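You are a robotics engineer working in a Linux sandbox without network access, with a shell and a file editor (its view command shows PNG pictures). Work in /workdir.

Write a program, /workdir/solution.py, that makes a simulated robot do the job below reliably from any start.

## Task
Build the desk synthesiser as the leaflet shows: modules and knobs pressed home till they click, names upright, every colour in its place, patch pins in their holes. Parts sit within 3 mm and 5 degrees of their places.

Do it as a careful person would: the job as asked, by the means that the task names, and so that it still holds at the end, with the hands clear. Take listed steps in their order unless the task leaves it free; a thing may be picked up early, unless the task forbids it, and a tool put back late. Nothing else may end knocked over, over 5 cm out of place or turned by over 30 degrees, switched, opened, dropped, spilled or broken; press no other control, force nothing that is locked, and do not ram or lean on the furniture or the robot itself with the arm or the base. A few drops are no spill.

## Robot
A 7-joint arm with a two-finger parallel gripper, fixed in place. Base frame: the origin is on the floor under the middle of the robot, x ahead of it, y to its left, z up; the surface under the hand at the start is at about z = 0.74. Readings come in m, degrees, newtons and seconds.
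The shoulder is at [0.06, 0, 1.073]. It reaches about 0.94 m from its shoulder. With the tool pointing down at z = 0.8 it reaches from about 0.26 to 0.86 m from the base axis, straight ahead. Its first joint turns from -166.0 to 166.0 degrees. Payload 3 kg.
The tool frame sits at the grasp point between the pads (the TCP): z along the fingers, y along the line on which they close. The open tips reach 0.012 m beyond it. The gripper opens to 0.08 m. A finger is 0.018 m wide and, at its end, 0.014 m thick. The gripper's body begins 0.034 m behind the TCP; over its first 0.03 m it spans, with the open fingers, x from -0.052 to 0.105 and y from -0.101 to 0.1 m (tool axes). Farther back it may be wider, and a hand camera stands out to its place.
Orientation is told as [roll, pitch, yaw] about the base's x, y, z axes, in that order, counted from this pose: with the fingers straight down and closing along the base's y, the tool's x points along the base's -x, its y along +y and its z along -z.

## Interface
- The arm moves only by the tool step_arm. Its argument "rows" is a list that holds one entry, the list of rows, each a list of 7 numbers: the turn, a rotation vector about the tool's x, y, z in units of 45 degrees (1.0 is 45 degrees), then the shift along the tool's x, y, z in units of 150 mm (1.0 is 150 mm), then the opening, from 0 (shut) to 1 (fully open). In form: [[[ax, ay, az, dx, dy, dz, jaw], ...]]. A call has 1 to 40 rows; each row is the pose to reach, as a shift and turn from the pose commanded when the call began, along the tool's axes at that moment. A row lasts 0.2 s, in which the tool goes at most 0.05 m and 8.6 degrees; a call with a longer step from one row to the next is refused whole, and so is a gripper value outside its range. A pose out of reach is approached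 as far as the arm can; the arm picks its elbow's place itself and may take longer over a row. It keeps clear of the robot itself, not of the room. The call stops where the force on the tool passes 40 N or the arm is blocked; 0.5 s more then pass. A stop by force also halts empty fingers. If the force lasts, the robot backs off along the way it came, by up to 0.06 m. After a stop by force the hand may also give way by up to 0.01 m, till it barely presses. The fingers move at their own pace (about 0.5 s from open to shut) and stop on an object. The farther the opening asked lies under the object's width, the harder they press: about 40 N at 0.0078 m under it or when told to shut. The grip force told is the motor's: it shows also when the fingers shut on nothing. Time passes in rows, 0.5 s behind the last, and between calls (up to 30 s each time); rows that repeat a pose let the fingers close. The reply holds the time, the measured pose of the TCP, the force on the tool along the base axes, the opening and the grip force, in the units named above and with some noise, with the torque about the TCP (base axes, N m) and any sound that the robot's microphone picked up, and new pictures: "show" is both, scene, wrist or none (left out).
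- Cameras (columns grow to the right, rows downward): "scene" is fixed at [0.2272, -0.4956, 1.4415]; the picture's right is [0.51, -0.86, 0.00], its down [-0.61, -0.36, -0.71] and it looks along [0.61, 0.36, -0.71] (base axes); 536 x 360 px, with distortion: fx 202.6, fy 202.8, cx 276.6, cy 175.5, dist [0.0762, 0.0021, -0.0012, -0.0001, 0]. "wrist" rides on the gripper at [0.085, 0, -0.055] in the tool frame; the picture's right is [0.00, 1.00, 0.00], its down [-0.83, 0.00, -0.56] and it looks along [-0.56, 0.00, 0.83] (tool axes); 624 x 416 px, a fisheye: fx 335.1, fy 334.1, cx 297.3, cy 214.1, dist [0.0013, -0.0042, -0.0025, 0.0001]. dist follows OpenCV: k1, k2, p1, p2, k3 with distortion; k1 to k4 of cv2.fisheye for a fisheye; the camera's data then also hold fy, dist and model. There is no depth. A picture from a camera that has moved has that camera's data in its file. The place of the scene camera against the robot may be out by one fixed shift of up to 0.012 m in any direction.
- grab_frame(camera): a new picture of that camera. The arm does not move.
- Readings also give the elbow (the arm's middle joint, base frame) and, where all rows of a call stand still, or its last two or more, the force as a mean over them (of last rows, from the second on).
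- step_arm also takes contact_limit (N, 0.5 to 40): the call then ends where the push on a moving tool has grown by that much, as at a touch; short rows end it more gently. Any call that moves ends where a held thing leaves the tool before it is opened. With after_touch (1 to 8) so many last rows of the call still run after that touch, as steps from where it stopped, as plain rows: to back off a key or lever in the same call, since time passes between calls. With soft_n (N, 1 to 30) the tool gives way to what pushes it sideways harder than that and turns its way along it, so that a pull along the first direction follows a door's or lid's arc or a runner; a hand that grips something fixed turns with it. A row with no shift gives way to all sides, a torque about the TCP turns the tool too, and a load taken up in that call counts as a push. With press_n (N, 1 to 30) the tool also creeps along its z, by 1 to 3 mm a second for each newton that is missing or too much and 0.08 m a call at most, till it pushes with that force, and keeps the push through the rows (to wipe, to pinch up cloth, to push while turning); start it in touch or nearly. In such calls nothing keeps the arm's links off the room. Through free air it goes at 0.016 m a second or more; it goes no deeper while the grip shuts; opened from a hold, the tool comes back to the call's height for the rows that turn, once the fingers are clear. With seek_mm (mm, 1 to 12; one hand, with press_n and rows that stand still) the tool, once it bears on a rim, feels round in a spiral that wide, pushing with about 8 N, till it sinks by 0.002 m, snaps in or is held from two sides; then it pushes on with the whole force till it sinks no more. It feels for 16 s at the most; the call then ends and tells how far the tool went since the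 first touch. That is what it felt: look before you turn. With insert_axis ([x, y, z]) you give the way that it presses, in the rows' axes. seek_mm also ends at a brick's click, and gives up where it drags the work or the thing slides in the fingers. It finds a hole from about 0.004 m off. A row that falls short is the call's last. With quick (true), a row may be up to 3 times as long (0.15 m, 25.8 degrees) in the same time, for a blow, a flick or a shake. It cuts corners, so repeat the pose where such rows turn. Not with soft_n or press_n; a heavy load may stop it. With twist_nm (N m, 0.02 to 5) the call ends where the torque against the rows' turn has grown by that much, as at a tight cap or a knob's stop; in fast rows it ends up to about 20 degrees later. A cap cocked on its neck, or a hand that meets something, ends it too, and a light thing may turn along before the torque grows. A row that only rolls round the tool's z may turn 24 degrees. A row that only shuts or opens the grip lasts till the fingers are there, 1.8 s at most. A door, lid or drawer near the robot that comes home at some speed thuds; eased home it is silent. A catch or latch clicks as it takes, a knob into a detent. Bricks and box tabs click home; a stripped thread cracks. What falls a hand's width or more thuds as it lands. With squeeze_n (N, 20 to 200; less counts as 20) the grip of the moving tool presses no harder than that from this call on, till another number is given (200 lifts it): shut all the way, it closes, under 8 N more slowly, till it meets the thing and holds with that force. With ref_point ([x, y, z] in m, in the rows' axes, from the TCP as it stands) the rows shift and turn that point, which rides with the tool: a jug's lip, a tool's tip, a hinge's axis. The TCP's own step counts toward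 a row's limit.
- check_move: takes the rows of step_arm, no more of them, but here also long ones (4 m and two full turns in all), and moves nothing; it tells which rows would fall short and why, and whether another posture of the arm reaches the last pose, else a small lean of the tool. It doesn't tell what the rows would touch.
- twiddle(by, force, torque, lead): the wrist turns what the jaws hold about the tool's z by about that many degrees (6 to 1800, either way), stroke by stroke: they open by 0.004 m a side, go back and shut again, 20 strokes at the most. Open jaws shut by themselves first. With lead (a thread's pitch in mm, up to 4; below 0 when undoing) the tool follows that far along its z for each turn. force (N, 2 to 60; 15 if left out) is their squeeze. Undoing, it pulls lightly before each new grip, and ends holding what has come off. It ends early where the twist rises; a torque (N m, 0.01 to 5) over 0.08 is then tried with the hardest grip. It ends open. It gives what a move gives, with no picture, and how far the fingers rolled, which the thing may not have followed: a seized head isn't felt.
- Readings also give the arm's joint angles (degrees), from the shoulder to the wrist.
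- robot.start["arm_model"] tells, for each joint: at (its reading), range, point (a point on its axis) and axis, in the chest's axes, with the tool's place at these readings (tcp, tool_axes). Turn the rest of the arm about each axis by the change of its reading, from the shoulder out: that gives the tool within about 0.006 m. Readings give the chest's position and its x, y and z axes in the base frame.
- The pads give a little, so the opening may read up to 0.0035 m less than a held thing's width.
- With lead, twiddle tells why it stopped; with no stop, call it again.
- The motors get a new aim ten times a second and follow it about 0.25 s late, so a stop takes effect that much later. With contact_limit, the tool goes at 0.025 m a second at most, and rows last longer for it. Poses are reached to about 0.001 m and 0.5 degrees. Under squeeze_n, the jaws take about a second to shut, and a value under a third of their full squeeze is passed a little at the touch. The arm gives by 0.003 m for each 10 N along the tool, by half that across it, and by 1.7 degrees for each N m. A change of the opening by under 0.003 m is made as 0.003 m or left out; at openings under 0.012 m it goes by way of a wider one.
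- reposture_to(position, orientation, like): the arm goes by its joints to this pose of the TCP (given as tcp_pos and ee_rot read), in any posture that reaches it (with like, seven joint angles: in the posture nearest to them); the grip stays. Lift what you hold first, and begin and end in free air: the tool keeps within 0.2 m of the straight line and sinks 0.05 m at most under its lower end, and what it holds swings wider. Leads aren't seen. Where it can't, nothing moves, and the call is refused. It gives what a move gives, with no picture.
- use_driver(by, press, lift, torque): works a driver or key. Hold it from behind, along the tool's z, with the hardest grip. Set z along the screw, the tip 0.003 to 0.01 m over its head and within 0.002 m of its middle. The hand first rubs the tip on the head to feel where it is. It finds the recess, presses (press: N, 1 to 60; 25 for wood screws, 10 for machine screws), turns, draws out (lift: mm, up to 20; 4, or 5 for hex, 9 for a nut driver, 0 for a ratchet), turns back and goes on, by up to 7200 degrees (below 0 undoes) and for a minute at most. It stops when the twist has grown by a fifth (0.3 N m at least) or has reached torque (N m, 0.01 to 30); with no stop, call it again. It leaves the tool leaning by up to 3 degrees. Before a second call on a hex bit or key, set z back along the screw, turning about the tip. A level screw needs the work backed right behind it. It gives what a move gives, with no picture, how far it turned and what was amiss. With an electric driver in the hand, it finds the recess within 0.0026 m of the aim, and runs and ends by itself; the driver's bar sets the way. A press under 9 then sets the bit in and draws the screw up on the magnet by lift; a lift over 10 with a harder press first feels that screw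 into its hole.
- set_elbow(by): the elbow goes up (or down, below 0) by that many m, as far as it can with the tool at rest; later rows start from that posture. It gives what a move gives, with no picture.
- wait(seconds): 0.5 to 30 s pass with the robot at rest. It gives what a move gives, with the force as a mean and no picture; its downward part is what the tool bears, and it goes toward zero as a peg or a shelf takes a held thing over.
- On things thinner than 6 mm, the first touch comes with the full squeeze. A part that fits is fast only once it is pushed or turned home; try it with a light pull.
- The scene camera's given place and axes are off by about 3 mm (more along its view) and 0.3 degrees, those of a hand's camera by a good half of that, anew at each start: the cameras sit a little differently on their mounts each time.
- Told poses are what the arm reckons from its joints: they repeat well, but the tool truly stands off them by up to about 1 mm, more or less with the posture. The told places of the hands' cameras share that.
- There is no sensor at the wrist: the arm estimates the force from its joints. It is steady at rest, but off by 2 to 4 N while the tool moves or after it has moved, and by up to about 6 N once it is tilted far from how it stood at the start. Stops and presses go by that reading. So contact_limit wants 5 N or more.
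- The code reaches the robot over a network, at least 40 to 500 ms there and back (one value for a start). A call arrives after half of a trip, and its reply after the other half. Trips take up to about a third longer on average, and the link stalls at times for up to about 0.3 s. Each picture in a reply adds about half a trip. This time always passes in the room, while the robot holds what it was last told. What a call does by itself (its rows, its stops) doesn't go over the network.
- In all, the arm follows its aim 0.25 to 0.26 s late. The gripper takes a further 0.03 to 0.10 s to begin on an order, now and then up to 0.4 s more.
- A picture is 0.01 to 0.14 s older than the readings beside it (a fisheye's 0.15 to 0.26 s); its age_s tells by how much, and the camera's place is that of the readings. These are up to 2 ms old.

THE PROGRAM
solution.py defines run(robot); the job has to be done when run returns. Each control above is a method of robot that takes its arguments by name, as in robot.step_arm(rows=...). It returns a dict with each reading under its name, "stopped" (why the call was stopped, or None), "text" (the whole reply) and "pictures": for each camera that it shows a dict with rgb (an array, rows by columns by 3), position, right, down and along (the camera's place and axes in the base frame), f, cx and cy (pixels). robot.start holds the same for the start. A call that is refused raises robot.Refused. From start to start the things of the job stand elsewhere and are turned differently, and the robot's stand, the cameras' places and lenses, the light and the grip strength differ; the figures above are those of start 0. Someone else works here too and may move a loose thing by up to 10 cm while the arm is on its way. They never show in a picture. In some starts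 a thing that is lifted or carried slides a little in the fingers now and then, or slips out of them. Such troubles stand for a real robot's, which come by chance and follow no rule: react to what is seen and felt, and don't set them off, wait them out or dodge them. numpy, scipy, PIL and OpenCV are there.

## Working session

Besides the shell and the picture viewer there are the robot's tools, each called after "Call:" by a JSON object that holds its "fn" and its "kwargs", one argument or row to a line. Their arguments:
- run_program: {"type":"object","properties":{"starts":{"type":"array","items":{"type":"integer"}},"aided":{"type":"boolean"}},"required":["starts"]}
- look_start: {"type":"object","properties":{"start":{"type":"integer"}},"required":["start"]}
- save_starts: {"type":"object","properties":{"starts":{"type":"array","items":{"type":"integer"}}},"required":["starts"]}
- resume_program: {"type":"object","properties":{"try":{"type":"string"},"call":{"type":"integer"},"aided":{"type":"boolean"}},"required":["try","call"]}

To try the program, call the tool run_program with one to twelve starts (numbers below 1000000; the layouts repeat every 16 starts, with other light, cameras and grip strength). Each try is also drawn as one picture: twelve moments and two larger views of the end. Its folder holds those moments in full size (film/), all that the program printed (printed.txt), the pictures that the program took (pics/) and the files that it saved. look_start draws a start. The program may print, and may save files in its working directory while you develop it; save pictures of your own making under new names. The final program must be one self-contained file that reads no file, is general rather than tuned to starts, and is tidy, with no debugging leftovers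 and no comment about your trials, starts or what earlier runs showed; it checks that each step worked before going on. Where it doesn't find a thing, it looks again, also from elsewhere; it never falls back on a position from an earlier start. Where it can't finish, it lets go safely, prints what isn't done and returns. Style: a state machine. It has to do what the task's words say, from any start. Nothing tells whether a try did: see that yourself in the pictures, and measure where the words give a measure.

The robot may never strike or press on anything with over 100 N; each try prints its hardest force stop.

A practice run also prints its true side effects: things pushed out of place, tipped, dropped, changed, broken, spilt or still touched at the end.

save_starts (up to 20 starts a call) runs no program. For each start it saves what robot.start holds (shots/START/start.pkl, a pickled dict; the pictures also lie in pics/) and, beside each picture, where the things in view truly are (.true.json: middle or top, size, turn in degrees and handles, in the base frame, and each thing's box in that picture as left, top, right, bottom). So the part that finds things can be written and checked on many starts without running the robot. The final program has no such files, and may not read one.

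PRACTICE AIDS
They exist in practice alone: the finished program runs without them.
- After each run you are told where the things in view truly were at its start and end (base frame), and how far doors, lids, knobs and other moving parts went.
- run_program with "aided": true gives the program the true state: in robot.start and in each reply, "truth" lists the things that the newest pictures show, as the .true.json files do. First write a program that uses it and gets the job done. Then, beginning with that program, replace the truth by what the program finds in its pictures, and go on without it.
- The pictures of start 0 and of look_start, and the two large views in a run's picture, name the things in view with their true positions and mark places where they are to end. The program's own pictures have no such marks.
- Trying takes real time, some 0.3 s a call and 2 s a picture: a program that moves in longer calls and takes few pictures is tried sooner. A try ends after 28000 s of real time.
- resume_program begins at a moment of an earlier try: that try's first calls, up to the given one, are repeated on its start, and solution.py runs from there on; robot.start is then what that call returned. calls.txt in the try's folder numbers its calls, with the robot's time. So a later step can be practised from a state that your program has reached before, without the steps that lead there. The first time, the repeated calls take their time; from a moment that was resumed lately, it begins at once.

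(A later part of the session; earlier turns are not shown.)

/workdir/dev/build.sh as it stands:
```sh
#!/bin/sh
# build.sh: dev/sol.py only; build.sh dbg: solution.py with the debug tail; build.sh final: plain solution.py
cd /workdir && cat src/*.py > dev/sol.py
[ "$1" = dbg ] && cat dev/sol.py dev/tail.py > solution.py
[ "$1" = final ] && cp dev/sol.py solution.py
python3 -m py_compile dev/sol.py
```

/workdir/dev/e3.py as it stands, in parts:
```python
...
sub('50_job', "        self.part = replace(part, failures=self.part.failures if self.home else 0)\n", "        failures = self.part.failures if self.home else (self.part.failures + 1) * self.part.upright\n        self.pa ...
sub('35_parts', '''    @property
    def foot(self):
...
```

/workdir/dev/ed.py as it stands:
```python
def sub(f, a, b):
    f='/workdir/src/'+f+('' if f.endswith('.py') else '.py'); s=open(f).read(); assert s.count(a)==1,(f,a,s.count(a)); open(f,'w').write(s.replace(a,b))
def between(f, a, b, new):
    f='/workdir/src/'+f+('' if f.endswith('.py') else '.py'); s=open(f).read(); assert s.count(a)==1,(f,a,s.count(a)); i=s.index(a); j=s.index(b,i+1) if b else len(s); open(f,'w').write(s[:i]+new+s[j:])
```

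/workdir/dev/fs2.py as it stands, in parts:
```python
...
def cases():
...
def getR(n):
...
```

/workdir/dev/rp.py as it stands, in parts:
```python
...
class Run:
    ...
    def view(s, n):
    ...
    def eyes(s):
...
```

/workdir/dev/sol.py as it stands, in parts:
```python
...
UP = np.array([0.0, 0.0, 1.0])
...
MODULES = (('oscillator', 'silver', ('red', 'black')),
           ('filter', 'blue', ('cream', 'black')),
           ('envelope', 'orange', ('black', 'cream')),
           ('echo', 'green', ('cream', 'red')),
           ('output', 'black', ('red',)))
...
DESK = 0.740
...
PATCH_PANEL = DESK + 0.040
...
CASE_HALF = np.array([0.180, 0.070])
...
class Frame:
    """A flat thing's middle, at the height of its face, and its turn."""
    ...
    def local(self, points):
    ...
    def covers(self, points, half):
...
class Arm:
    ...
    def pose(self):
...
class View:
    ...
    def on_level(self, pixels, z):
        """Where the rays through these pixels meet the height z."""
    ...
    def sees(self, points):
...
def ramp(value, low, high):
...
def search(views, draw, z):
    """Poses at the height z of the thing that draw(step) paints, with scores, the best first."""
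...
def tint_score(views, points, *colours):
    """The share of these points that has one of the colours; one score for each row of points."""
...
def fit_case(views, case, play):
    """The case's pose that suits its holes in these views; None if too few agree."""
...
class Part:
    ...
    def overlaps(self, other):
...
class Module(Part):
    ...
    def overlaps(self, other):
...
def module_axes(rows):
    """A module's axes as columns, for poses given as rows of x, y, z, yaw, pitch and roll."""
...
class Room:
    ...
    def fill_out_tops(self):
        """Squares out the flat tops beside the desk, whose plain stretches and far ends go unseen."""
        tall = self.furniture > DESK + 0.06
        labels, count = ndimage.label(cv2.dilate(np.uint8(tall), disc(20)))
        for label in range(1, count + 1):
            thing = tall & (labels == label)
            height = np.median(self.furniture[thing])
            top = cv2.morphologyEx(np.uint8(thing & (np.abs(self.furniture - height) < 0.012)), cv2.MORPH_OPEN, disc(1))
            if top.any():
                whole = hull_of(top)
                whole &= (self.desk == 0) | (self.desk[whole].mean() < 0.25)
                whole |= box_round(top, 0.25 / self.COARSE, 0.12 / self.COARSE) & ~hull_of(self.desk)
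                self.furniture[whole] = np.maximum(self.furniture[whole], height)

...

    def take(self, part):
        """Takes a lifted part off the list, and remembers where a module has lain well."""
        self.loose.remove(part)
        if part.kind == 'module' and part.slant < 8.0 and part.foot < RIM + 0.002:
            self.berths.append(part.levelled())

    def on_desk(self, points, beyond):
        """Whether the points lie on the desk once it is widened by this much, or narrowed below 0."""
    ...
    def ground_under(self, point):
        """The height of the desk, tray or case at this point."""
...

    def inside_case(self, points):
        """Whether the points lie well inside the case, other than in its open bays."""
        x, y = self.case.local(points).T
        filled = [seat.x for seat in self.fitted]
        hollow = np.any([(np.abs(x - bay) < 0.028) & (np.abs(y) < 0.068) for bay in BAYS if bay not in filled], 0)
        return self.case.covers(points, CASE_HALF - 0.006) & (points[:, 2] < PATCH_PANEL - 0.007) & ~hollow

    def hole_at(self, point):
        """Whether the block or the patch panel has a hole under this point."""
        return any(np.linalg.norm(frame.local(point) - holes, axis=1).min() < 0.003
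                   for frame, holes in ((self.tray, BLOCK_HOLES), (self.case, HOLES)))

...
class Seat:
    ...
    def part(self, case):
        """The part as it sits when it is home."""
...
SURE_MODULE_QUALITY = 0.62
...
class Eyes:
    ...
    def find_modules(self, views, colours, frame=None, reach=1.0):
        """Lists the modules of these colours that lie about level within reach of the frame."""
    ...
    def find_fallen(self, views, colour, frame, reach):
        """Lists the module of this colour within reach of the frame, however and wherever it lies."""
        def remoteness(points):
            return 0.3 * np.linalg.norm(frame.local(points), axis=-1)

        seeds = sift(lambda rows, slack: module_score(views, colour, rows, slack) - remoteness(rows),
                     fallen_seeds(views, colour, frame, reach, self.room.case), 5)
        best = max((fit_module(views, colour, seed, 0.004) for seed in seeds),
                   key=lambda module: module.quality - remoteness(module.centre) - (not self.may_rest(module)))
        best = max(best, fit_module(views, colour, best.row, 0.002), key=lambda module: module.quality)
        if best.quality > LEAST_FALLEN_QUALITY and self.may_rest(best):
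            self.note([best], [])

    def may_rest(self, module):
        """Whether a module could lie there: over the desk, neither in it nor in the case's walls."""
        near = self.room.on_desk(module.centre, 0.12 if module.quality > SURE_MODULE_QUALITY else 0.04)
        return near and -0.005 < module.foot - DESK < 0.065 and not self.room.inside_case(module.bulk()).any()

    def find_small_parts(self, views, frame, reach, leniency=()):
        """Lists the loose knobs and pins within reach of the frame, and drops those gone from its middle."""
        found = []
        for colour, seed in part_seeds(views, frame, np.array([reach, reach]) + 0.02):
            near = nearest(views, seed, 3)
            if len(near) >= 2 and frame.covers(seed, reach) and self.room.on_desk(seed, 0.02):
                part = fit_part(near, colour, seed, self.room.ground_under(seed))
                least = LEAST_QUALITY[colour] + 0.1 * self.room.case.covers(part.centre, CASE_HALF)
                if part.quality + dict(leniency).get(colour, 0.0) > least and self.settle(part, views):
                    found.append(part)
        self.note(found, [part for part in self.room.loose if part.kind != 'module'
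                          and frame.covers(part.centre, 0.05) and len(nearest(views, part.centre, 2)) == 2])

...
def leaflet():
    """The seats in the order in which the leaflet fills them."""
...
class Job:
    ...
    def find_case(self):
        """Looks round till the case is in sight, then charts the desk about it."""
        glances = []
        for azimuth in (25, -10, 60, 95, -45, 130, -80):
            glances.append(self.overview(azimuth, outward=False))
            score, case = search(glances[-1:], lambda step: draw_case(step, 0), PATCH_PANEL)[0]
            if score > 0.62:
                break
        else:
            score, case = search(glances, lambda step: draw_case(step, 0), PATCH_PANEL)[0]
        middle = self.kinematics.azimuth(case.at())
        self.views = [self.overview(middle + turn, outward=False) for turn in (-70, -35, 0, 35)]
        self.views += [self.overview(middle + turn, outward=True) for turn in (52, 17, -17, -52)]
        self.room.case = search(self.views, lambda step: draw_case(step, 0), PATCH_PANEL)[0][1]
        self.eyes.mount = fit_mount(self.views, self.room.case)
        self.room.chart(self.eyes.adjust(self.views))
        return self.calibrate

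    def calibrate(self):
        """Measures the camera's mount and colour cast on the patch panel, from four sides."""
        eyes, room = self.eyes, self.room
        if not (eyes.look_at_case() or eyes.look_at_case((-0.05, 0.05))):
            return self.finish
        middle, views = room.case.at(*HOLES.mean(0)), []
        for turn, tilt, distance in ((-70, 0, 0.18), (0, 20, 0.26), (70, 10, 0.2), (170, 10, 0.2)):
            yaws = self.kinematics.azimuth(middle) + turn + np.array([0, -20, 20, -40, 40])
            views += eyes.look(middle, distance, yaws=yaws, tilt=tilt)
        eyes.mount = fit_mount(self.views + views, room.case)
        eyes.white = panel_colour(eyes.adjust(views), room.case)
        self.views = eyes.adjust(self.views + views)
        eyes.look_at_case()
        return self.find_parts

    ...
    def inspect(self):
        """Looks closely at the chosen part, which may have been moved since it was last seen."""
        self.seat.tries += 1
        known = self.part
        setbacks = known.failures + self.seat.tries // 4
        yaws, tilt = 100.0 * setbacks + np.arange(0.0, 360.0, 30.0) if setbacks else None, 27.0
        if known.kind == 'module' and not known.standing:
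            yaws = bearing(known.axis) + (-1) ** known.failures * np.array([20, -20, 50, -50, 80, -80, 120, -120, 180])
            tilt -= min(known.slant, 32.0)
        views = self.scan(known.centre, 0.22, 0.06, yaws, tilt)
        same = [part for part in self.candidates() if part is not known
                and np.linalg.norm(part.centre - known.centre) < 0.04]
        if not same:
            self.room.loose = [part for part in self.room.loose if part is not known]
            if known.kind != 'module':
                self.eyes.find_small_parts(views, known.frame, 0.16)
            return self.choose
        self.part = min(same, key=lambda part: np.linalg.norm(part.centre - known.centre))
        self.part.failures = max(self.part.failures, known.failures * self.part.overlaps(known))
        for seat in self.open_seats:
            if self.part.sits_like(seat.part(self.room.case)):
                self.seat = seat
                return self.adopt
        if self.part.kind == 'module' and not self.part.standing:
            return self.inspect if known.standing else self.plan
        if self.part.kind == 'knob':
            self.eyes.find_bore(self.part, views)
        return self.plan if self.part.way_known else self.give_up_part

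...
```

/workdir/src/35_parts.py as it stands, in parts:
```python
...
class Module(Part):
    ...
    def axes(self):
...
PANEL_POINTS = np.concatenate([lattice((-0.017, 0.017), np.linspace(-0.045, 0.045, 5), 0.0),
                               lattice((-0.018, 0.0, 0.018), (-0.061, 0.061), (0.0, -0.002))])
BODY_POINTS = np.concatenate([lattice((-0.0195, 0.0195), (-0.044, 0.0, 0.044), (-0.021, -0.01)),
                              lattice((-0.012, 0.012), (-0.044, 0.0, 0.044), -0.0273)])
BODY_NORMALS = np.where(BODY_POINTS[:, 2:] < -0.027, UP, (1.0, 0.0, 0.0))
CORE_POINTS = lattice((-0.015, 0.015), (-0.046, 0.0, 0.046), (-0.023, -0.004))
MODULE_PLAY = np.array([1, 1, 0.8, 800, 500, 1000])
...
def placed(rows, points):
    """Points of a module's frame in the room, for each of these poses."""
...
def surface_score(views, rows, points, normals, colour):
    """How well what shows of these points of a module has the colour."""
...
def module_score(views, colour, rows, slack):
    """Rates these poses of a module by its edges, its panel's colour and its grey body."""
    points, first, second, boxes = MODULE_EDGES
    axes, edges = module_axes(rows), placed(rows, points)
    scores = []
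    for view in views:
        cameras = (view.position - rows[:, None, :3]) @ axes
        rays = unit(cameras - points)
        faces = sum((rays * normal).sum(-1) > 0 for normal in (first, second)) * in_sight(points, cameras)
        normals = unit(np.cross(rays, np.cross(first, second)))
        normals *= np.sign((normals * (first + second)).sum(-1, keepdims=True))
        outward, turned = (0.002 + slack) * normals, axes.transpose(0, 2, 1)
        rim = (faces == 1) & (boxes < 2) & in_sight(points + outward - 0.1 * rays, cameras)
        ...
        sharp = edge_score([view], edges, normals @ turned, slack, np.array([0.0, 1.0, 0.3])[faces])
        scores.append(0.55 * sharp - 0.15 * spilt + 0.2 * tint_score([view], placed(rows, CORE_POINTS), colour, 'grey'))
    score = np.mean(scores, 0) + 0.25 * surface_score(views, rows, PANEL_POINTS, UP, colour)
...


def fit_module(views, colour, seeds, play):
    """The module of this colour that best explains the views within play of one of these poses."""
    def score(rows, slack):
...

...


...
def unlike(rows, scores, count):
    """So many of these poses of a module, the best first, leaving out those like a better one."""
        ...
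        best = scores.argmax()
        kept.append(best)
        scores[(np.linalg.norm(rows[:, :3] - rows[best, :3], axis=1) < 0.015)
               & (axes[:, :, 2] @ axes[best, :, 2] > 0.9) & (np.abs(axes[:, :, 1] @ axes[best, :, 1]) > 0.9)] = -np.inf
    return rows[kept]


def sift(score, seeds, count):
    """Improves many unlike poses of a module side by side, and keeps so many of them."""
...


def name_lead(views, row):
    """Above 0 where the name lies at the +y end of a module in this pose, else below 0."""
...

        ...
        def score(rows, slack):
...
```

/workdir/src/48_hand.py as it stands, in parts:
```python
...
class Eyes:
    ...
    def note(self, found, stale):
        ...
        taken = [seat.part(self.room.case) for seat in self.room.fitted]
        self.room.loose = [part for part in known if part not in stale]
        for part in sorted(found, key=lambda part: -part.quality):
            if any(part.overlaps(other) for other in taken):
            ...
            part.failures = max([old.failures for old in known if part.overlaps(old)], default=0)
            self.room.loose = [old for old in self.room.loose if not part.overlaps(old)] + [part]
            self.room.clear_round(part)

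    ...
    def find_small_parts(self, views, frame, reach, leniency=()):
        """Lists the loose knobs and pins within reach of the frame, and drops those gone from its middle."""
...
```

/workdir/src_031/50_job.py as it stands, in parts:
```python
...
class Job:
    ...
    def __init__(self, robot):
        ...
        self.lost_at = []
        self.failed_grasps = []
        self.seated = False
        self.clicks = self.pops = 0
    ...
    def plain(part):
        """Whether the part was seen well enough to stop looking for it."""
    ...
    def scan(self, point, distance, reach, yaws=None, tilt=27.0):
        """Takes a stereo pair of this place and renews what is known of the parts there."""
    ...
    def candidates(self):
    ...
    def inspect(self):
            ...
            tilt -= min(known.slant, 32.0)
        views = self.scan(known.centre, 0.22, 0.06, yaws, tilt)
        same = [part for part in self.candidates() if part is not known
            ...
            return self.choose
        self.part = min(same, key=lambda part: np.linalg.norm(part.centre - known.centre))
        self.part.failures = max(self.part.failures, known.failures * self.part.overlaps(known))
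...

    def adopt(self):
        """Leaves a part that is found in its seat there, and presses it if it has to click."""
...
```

View /workdir/v/a.png

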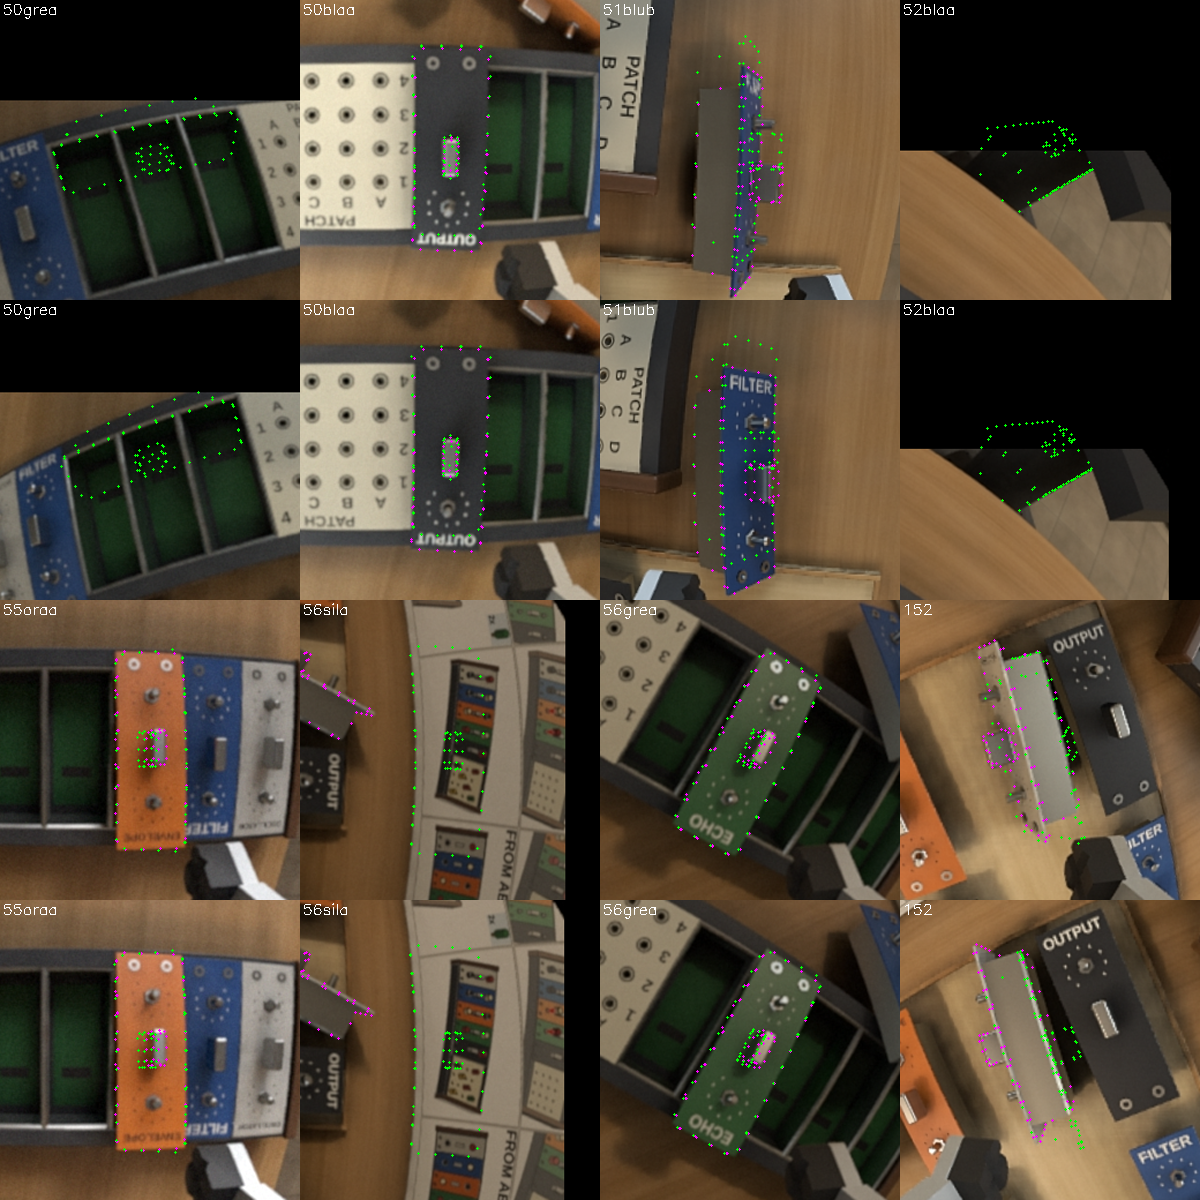

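```bash
cd /workdir/dev; grep -n "inside_case\|surface_score\|BODY_NORMALS" ../src/*.py; cat > a.py <<'E'
from ed import *
between('35_parts','def sift(score','def name_lead','''def sift(score, seeds):
    """Improves many unlike poses of a module side by side, till the five best are left."""
    random = np.random.default_rng(0)
    scores = score(seeds, 0.003)
    for count, play in ((80, 0.005), (80, 0.004), (40, 0.005), (40, 0.003), (20, 0.004), (20, 0.002), (10, 0.002)):
        seeds = unlike(seeds, scores, count)
        trials = seeds[:, None] + play * MODULE_PLAY * random.standard_normal((len(seeds), 2000 // count, 6))
        trials[:, 0] = seeds
        seeds = trials.reshape(-1, 6)
        scores = score(seeds, play / 2)
    return unlike(seeds, scores, 5)


''')
sub('35_parts','''< 0.015)
               & (axes[:, :, 2] @ axes[best, :, 2] > 0.9) & (np.abs(axes[:, :, 1] @ axes[best, :, 1]) > 0.9)] = -np.inf''','''< 0.012)
               & (axes[..., 2] @ axes[best, :, 2] > 0.96) & (np.abs(axes[..., 1] @ axes[best, :, 1]) > 0.96)] = -np.inf''')
sub('48_hand','self.room.case), 5)','self.room.case))')
sub('48_hand','fit_module(views, colour, seed, 0.004)','fit_module(views, colour, seed, 0.003)')
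between('35_parts','''        scores.append(0.55 * sharp''','def fit_module','''        solid = tint_score([view], placed(rows, CORE_POINTS), colour, 'grey')
        unseen = ramp(view.sees(edges).mean(1), 0.65, 0.3)
        scores.append(0.55 * sharp + 0.2 * solid - (0.3 if colour == 'silver' else 0.15) * spilt - 0.15 * unseen)
    panel, body = (surface_score(views, rows, *surface, colour) for surface in (PANEL_SURFACE, BODY_SURFACE))
    painted = {'silver': np.maximum(panel, 0.8 * body), 'black': panel}.get(colour, panel - 0.72 * body)
    return np.mean(scores, 0) + 0.25 * painted - 0.03 * ramp(-axes[:, 2, 2], 0.0, 0.4)


''')
sub('35_parts','''    panel, body = (surface_score(views, rows, *surface, colour) for surface in (PANEL_SURFACE, BODY_SURFACE))
''','''    panel = surface_score(views, rows, PANEL_POINTS, UP, colour)
    body = surface_score(views, rows, BODY_POINTS, BODY_NORMALS, colour)
''')
between('40_room','    def inside_case','    def hole_at','''    def inside_case(self, points):
        """Whether some of the points lie well inside the case, and those not all in one open bay."""
        sunk = points[self.case.covers(points, CASE_HALF - 0.006) & (points[:, 2] < PATCH_PANEL - 0.007)]
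        filled = [seat.x for seat in self.fitted]
        return len(sunk) > 0 and not any((np.abs(self.case.local(sunk) - (bay, 0.0)) < (0.028, 0.068)).all()
                                         for bay in BAYS if bay not in filled)

''')
between('48_hand','    def may_rest','    def find_small_parts','''    def may_rest(self, module):
        """Whether a module could lie there: over the desk and on something, but not in the case's walls."""
        room, bulk = self.room, module.bulk()
        ground = max(room.ground_under(point) for point in bulk[::4])
        return (room.on_desk(module.centre, 0.12 if module.quality > SURE_MODULE_QUALITY else 0.04)
                and DESK - 0.005 < module.foot < min(ground + 0.036, DESK + 0.065) and not room.inside_case(bulk))

''')
E
python a.py; cd ..; sh dev/build.sh; sed -n '/^def module_score/,/^def fit_module/p' src/35_parts.py | tail -14; cd dev;  time OMP_NUM_THREADS=1 python fs2.py s2
```

```text
../src/35_parts.py:178:BODY_NORMALS = np.where(BODY_POINTS[:, 2:] < -0.027, UP, (1.0, 0.0, 0.0))
../src/35_parts.py:201:def surface_score(views, rows, points, normals, colour):
../src/35_parts.py:229:    score = np.mean(scores, 0) + 0.25 * surface_score(views, rows, PANEL_POINTS, UP, colour)
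../src/35_parts.py:231:        score -= 0.18 * surface_score(views, rows, BODY_POINTS, BODY_NORMALS, colour)
../src/40_room.py:201:    def inside_case(self, points):
../src/48_hand.py:218:        return near and -0.005 < module.foot - DESK < 0.065 and not self.room.inside_case(module.bulk()).any()
        outward, turned = (0.002 + slack) * normals, axes.transpose(0, 2, 1)
        rim = (faces == 1) & (boxes < 2) & in_sight(points + outward - 0.1 * rays, cameras)
        spilt = (rim * sample(view.tint(colour), view.project(edges + outward @ turned))).sum(1) / (rim.sum(1) + 1)
        sharp = edge_score([view], edges, normals @ turned, slack, np.array([0.0, 1.0, 0.3])[faces])
        solid = tint_score([view], placed(rows, CORE_POINTS), colour, 'grey')
        unseen = ramp(view.sees(edges).mean(1), 0.65, 0.3)
        scores.append(0.55 * sharp + 0.2 * solid - (0.3 if colour == 'silver' else 0.15) * spilt - 0.15 * unseen)
    panel = surface_score(views, rows, PANEL_POINTS, UP, colour)
    body = surface_score(views, rows, BODY_POINTS, BODY_NORMALS, colour)
    painted = {'silver': np.maximum(panel, 0.8 * body), 'black': panel}.get(colour, panel - 0.72 * body)
    return np.mean(scores, 0) + 0.25 * painted - 0.03 * ramp(-axes[:, 2, 2], 0.0, 0.4)


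def fit_module(views, colour, seeds, play):
<class 'int'> 1
50oraa OK  slant 83 [(0.61, 82, [1, 2, 3])]
50grea BAD slant 135 []
50greb OK  slant 135 [(0.59, 131, [1, 4, 1])]
50blaa OK  slant 12 [(0.67, 12, [4, 2, 2]), (0.55, 15, [192, 27, 16])]
51oraa OK  slant 13 [(0.61, 11, [1, 2, 2])]
52orab BAD slant 30 []
52blaa BAD slant 0 [(0.62, 86, [76, 87, 52])]
53oraa OK  slant 83 [(0.57, 84, [1, 1, 1])]
53orab OK  slant 83 [(0.61, 82, [0, 1, 1])]
55oraa BAD slant 11 [(0.62, 21, [4, 20, 2])]
56silb OK  slant 77 [(0.58, 76, [1, 0, 0])]
56grea BAD slant 13 [(0.64, 27, [4, 22, 3])]
57blaa OK  slant 0 [(0.61, 0, [1, 1, 1])]
152 OK  slant 82 [(0.56, 84, [3, 2, 2])]
44 49
real	2m34.683s
user	5m3.351s
sys	0m3.301s
```

```bash
cd /workdir/dev; cat > a.py <<'E'
from ed import *
sub('48_hand','''        best = max(best, fit_module(views, colour, best.row, 0.002), key=lambda module: module.quality)
''','''        rolled = [fit_module(views, colour, best.row + (0, 0, 0, 0, 0, roll), 0.002) for roll in (-18, 0, 18)]
        best = max(best, *rolled, key=lambda module: module.quality - (not self.may_rest(module)))
''')
E
python a.py; cd ..; sh dev/build.sh; cd dev; cat > fs4.py <<'E'
"""Negatives: pairs in which the colour sought is not there."""
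from fs2 import *
import re
def negs():
    S=[]
    for s in cases()[:-1:2]:
        if s['fitted']>=1 and s['colour']!='silver' and module_axes(s['row'])[2,2]>.6: S.append(dict(s,colour='silver',row=None,name=s['name']+'-sil'))
    R=getR('032_start152'); P=[n for n in R.pics if 46<=n<=100]
    for a,b in zip(P,P[1:]):
        va,vb=R.view(a),R.view(b)
        if b==a+1 and np.abs(va.axes-vb.axes).max()<.02:
            c=(va.on_level(va.middle,.78)+vb.on_level(vb.middle,.78))/2
            if np.linalg.norm(c[:2]-(.35,.68))>.11: S.append(dict(name='152-%d'%a,run='032_start152',pics=[a,b],colour='silver',row=None,at=c,fitted=0,reach=.06))
    return S
if __name__=='__main__':
    S=negs()
    with Pool(2) as P: out=P.map(one,S,chunksize=2)
    print(len(S),[(s['name'],[(round(q,2),int(sl),np.round(c,2).tolist()) for q,sl,c,e in o]) for s,o in zip(S,out) if o])
E
time OMP_NUM_THREADS=1 python fs2.py s3;  time OMP_NUM_THREADS=1 python fs4.py
```

```text
<class 'int'> 1
50oraa OK  slant 83 [(0.61, 82, [1, 2, 3])]
50grea BAD slant 135 []
50greb OK  slant 135 [(0.59, 131, [1, 4, 1])]
50blaa OK  slant 12 [(0.67, 12, [4, 2, 2]), (0.55, 15, [192, 27, 16])]
51oraa OK  slant 13 [(0.61, 11, [1, 2, 2])]
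52orab OK  slant 30 [(0.51, 29, [1, 2, 1])]
52blaa BAD slant 0 [(0.62, 86, [76, 87, 52])]
53oraa OK  slant 83 [(0.57, 84, [1, 1, 1])]
53orab OK  slant 83 [(0.61, 82, [0, 1, 1])]
56silb OK  slant 77 [(0.58, 76, [1, 0, 0])]
57blaa OK  slant 0 [(0.61, 0, [1, 1, 1])]
152 OK  slant 82 [(0.56, 84, [3, 2, 2])]
47 49
25 [('48blaa-sil', [(0.53, 162, [0.37, 0.53, 0.76])]), ('50blaa-sil', [(0.63, 42, [0.5, 0.41, 0.83])]), ('52oraa-sil', [(0.54, 153, [0.53, 0.3, 0.81])]), ('52blaa-sil', [(0.56, 93, [0.49, 0.39, 0.82])]), ('152-72', [(0.52, 31, [0.46, 0.74, 0.8])]), ('152-86', [(0.51, 90, [0.49, 0.77, 0.77])]), ('152-88', [(0.51, 39, [0.47, 0.74, 0.79])])]
real	2m45.763s
user	5m21.087s
sys	0m3.775s

real	2m12.683s
user	4m13.968s
sys	0m2.782s
```

```bash
cd /workdir/dev; cat > a.py <<'E'
from ed import *
between('50_job','''        views = self.scan(known.centre, 0.22, 0.06, yaws, tilt)''','''        self.part = min(same''','''        earlier = self.candidates()
        views = self.scan(known.centre, 0.22, 0.06, yaws, tilt)
        fresh = [part for part in self.candidates() if part not in earlier]
        same = [part for part in fresh if self.bears_out(known, part)]
        self.room.drop([known])
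        if not same:
            faint = [part for part in fresh if not self.plain(part)]
            self.room.drop(faint if known in self.doubted else [])
            self.doubted += faint
            if known.kind != 'module':
                self.eyes.find_small_parts(views, known.frame, 0.16)
            return self.choose
''')
sub('50_job','''    def adopt(self):''','''    def bears_out(self, known, part):
        """Whether a new sighting is of the known part; a faint one has to repeat its pose."""
        apart = np.linalg.norm(part.centre - known.centre)
        if self.plain(part):
            return apart < 0.04
        return apart < 0.012 and part.axis @ known.axis > 0.93 and abs(part.name @ known.name) > 0.96

    def adopt(self):''')
sub('50_job','''        self.failed_grasps = []
''','''        self.doubted = []
        self.failed_grasps = []
''')
sub('40_room','''    def take(self, part):
        """Takes a lifted part off the list, and remembers where a module has lain well."""
        self.loose.remove(part)
''','''    def drop(self, parts):
        self.loose = [part for part in self.loose if part not in parts]

    def take(self, part):
        """Takes a lifted part off the list, and remembers where a module has lain well."""
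        self.loose.remove(part)
''')
sub('48_hand','''        self.room.loose = [part for part in known if part not in stale]
''','''        self.room.drop(stale)
''')
sub('48_hand','''            self.room.loose = [old for old in self.room.loose if not part.overlaps(old)] + [part]
''','''            self.room.drop([old for old in known if part.overlaps(old)])
            self.room.loose.append(part)
''')
for f in ('40_room','48_hand','50_job'):
    p='/workdir/src/%s.py'%f; s=open(p).read().replace('room.drop(','room.forget(').replace('def drop(','def forget('); open(p,'w').write(s)
E
python a.py; cd ..; sed -n '/def inspect/,/def adopt/p' src/50_job.py; sed -n '/def note/,/def find_modules/p' src/48_hand.py; cat dev/mkres.py; awk 'length>120' src/*.py; grep -n "" runs/032_start152/calls.txt | sed -n 38,48p | cut -c1-150; sed -n 60,80p runs/032_start152/log.txt | cut -c1-160
```

```text
    def inspect(self):
        """Looks closely at the chosen part, which may have been moved since it was last seen."""
        self.seat.tries += 1
        known = self.part
        setbacks = known.failures + self.seat.tries // 4
        yaws, tilt = 100.0 * setbacks + np.arange(0.0, 360.0, 30.0) if setbacks else None, 27.0
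        if known.kind == 'module' and not known.standing:
            yaws = bearing(known.axis) + (-1) ** known.failures * np.array([20, -20, 50, -50, 80, -80, 120, -120, 180])
            tilt -= min(known.slant, 32.0)
        earlier = self.candidates()
        views = self.scan(known.centre, 0.22, 0.06, yaws, tilt)
        fresh = [part for part in self.candidates() if part not in earlier]
        same = [part for part in fresh if self.bears_out(known, part)]
        self.room.forget([known])
        if not same:
            faint = [part for part in fresh if not self.plain(part)]
            self.room.forget(faint if known in self.doubted else [])
            self.doubted += faint
            if known.kind != 'module':
                self.eyes.find_small_parts(views, known.frame, 0.16)
            return self.choose
        self.part = min(same, key=lambda part: np.linalg.norm(part.centre - known.centre))
        self.part.failures = max(self.part.failures, known.failures * self.part.overlaps(known))
        for seat in self.open_seats:
            if self.part.sits_like(seat.part(self.room.case)):
                self.seat = seat
                return self.adopt
        if self.part.kind == 'module' and not self.part.standing:
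            return self.inspect if known.standing else self.plan
        if self.part.kind == 'knob':
            self.eyes.find_bore(self.part, views)
        return self.plan if self.part.way_known else self.give_up_part

    def bears_out(self, known, part):
        """Whether a new sighting is of the known part; a faint one has to repeat its pose."""
        apart = np.linalg.norm(part.centre - known.centre)
        if self.plain(part):
            return apart < 0.04
        return apart < 0.012 and part.axis @ known.axis > 0.93 and abs(part.name @ known.name) > 0.96

    def adopt(self):
    def note(self, found, stale):
        """Takes the found parts into the list, in place of the stale ones and of their doubles."""
        known = self.room.loose
        taken = [seat.part(self.room.case) for seat in self.room.fitted]
        self.room.forget(stale)
        for part in sorted(found, key=lambda part: -part.quality):
            if any(part.overlaps(other) for other in taken):
                continue
            taken.append(part)
            part.failures = max([old.failures for old in known if part.overlaps(old)], default=0)
            self.room.forget([old for old in known if part.overlaps(old)])
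            self.room.loose.append(part)
            self.room.clear_round(part)

    def find_modules(self, views, colours, frame=None, reach=1.0):
"""mkres.py RUN N_FITTED STATE: solution.py that goes on from a resumed moment with that run's room."""
from rp import *
import base64, zlib
R=Run(sys.argv[1]); st=dict(R.st); st['start']={k:v for k,v in R.calls[0][2].items() if k in('arm_model','chest position','chest axes')}
blob=base64.b85encode(zlib.compress(pickle.dumps(st))).decode()
tail=f'''
import base64, zlib
_ST = pickle.loads(zlib.decompress(base64.b85decode({blob!r})))
_run0 = Job.run
def _resumed(self):
    r = self.room; st = _ST
    r.desk, r.furniture, r.case, r.tray = st['desk'], st['furniture'], Frame(*st['case']), Frame(*st['tray'])
    r.unknown = ~np.any([look_up(r.desk, o * area_points(DESK, .004), .004) for o in (1, 1.2, 1.5)], 0)
    self.eyes.mount, self.eyes.white = st['mount'], st['white']; r.fitted = self.seats[:{sys.argv[2]}]; self.seat = self.seats[{sys.argv[2]} - 1]
    self.find_case = self.{sys.argv[3]}
    _run0(self)
Job.run = _resumed
_K = Kinematics.__init__
Kinematics.__init__ = lambda self, start: _K(self, _ST['start'])
'''
open('/workdir/solution.py','w').write(open('sol.py').read()+open('tail.py').read()+tail)
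38:38 143.7 s step_arm
39:39 145.5 s step_arm
40:40 147.1 s step_arm
41:41 149.4 s step_arm
42:42 151.3 s step_arm
43:43 153.2 s step_arm
44:44 162.1 s step_arm
45:45 163.3 s set_elbow
46:46 164.2 s step_arm
47:47 165.9 s step_arm
48:48 174.7 s step_arm
choose [None try None]
  part silver module [0.3362 0.6811 0.7753] ax[-0. -0. -1.] q0.71 f0 slant 0 yaw 44
inspect [oscillator module try 0]
    #33 step n20  PIC t133 [0.2806, 0.7037, 0.903] F[0.8, 0.0, -1.5] w0.0801  
    #34 step n4  PIC t135 [0.3592, 0.6254, 0.9065] F[-0.2, 0.2, -2.0] w0.0801  
  part silver module [0.3359 0.6822 0.7761] ax[-0. -0. -1.] q0.73 f0 slant 0 yaw 44
plan [oscillator module try 1]
  grasp [0.3359 0.6822 0.7911] yaw -136 tilt 0 bank 0 open 0.019 c[0.    0.    0.015] lean -0 v2.57 -> [0.5105 0.541  0.782 ]
grip [oscillator module try 1]
    #35 step n7  t140 [0.3352, 0.6829, 0.8108] F[0.3, 1.1, -0.9] w0.0191  
    #36 step n4 contact_limit=8.0 t141 [0.3365, 0.6823, 0.791] F[-0.1, -0.9, 0.8] w0.0191  
    #37 step n3  t142 [0.3365, 0.6821, 0.7909] F[-0.2, -1.0, 0.9] w0.0088  
    #38 step n2  t144 [0.3364, 0.6818, 0.809] F[-0.3, 0.9, -2.2] w0.0088  
insert [oscillator module try 1]
    #39 step n13  t146 [0.4093, 0.6235, 0.8477] F[-0.6, 0.7, -1.1] w0.0 stopped in row 6: the held thing left the tool; the commanded pose is now the measured o
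  !! Slipped()
after_slip [oscillator module try 1]
    #40 step n4  t147 [0.4088, 0.6233, 0.8874] F[0.8, 0.9, -1.6] w0.0  
    #41 step n8  t149 [0.4088, 0.6234, 0.8872] F[0.8, 0.7, -1.5] w0.0  
    #42 step n5  PIC t151 [0.3153, 0.7247, 0.921] F[0.2, -0.9, -1.5] w0.0799  
    #43 step n5  PIC t153 [0.363, 0.5983, 0.9198] F[-0.8, -0.2, -1.0] w0.0799  
```

```bash
cd /workdir; sh dev/build.sh; cd dev; cat > t_reg.py <<'E'
from rp import *
import re
from multiprocessing import Pool
def one(name):
    R=Run(name); L=open(R.d+'log.txt').read()
    head=L[:L.index('find_parts')]; last=max(int(x) for x in re.findall(r'#(\d+)',head))
    cal=head[head.index('calibrate'):]; ns=[int(x) for x in re.findall(r'#(\d+).*PIC',head)]
    e=R.eyes(); e.room.case=Frame(*R.st['case'])
    first=[int(x) for x in re.findall(r'#(\d+).*PIC',head[:head.index('calibrate')])]
    vs=[R.view(n) for n in ns[max(0,len(first)-9):]]
    e.find_modules(vs,[c for _,c,_ in MODULES])
    old=re.findall(r'loose (\w+) module \[([^\]]*)\].*?q([\d.]+)',L[:L.index('inspect')])
    out=' '.join('%s%.2f'%(p.colour[:3],p.quality) for p in e.room.loose)+' | old '+' '.join(c[:3]+q for c,_,q in old)
    m=re.search(r'check \[oscillator module.*\n((?:    #.*\n)+)',L)
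    if m:
        n=int(re.findall(r'#(\d+).*PIC',m[1])[-1]); v=[R.view(n)]; case=fit_case(v,e.room.case,.005) or e.room.case
        h=leaflet()[0].part(case); s=fit_module(v,'silver',h.row,.001); out+=' | seated %.2f %.1f'%(s.quality,1000*np.linalg.norm(s.centre-h.centre))
    return name[-3:]+' '+out
if __name__=='__main__':
    with Pool(2) as P:
        for o in P.map(one,['031_start%d'%i for i in range(137,149)]+['032_start%d'%i for i in range(149,153)]): print(o)
E
time OMP_NUM_THREADS=1 python t_reg.py
```

```text
137 gre0.72 blu0.71 ora0.69 bla0.68 sil0.56 sil0.55 | old bla0.69 blu0.71 gre0.72 ora0.69 sil0.66 | seated 0.73 2.6
138 gre0.73 sil0.70 ora0.69 blu0.69 bla0.65 | old bla0.69 blu0.74 gre0.73 ora0.69 sil0.73 | seated 0.67 2.8
139 gre0.75 blu0.70 sil0.64 bla0.62 | old bla0.65 blu0.74 gre0.73 ora0.64 sil0.70 | seated 0.74 1.8
140 gre0.73 ora0.67 sil0.66 bla0.62 sil0.60 | old bla0.66 blu0.72 gre0.74 ora0.70 sil0.73 | seated 0.66 3.3
141 gre0.75 ora0.73 blu0.70 sil0.65 bla0.60 | old bla0.62 blu0.75 blu0.55 gre0.73 ora0.70 sil0.71 | seated 0.64 3.2
142 blu0.71 gre0.70 bla0.68 sil0.68 ora0.67 | old bla0.68 blu0.71 gre0.70 ora0.67 sil0.69 | seated 0.59 3.6
143 gre0.74 ora0.73 sil0.69 blu0.68 bla0.64 | old bla0.70 blu0.75 gre0.74 ora0.71 sil0.74 | seated 0.69 2.4
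144 blu0.71 sil0.71 ora0.68 bla0.68 gre0.63 | old bla0.66 blu0.73 gre0.68 ora0.69 sil0.70 | seated 0.69 2.4
145 gre0.71 sil0.70 blu0.67 ora0.65 bla0.55 | old bla0.60 blu0.70 gre0.71 ora0.69 sil0.70 | seated 0.66 3.7
146 ora0.74 gre0.74 blu0.74 bla0.74 sil0.71 | old bla0.72 blu0.73 gre0.73 ora0.71 sil0.71 | seated 0.72 1.3
147 blu0.74 gre0.72 ora0.72 sil0.70 bla0.59 bla0.59 | old bla0.59 blu0.74 gre0.72 ora0.72 sil0.70 | seated 0.70 2.7
148 gre0.73 ora0.70 sil0.67 blu0.65 bla0.63 | old bla0.69 blu0.74 gre0.73 ora0.70 sil0.74 | seated 0.70 3.4
149 gre0.76 blu0.73 bla0.62 sil0.61 ora0.59 | old bla0.65 blu0.73 gre0.73 ora0.62 sil0.68 | seated 0.72 1.4
150 gre0.74 ora0.71 sil0.63 bla0.58 | old bla0.63 blu0.73 gre0.68 ora0.67 sil0.71 | seated 0.65 2.7
151 blu0.72 sil0.72 ora0.70 bla0.66 gre0.65 | old bla0.67 blu0.75 gre0.70 ora0.68 sil0.73 | seated 0.74 2.3
152 gre0.73 blu0.71 ora0.68 sil0.65 bla0.60 | old bla0.67 blu0.73 gre0.71 ora0.70 sil0.71
real	2m52.205s
user	5m40.021s
sys	0m0.424s
```

```bash
cd /workdir; mkdir -p /tmp/old; cat src_031/*.py > /tmp/old/sol.py; cd dev; cp t_reg.py /tmp/old/; sed -i '1i import sys; sys.path.insert(1,"/workdir/dev")' /tmp/old/t_reg.py; time OMP_NUM_THREADS=1 python /tmp/old/t_reg.py | sed 's/| old.*| seated/| seated/'
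```

```text
137 gre0.72 blu0.71 ora0.69 bla0.68 sil0.61 sil0.60 | seated 0.73 2.4
138 gre0.73 sil0.70 ora0.69 blu0.69 bla0.65 | seated 0.67 2.6
139 gre0.75 blu0.70 sil0.66 bla0.62 ora0.59 | seated 0.74 1.6
140 gre0.73 sil0.67 ora0.67 bla0.62 sil0.61 | seated 0.68 3.3
141 gre0.75 ora0.73 blu0.70 sil0.68 bla0.60 | seated 0.67 3.1
142 blu0.71 gre0.70 sil0.69 bla0.68 ora0.67 sil0.58 | seated 0.64 3.6
143 gre0.74 ora0.73 sil0.69 blu0.68 bla0.64 | seated 0.69 2.3
144 blu0.71 sil0.71 ora0.68 bla0.68 gre0.64 | seated 0.69 2.7
145 sil0.71 gre0.71 blu0.67 ora0.65 bla0.55 | seated 0.69 3.8
146 ora0.74 gre0.74 blu0.74 bla0.74 sil0.71 | seated 0.72 1.0
147 blu0.74 gre0.72 ora0.72 sil0.70 bla0.59 bla0.59 | seated 0.70 2.6
148 gre0.73 ora0.70 sil0.68 blu0.65 bla0.63 | seated 0.71 2.8
149 gre0.76 blu0.73 sil0.65 bla0.62 ora0.59 | seated 0.72 1.5
150 gre0.74 ora0.71 sil0.63 bla0.58 | seated 0.65 2.4
151 blu0.72 sil0.72 ora0.70 gre0.67 bla0.66 | seated 0.75 2.3
152 gre0.73 blu0.71 ora0.68 sil0.65 bla0.60 | old bla0.67 blu0.73 gre0.71 ora0.70 sil0.71
real	2m50.978s
user	5m38.844s
sys	0m0.369s
```

```bash
cd /workdir; sh dev/build.sh dbg; cp -r src src_033
```

```text
(no output)
```

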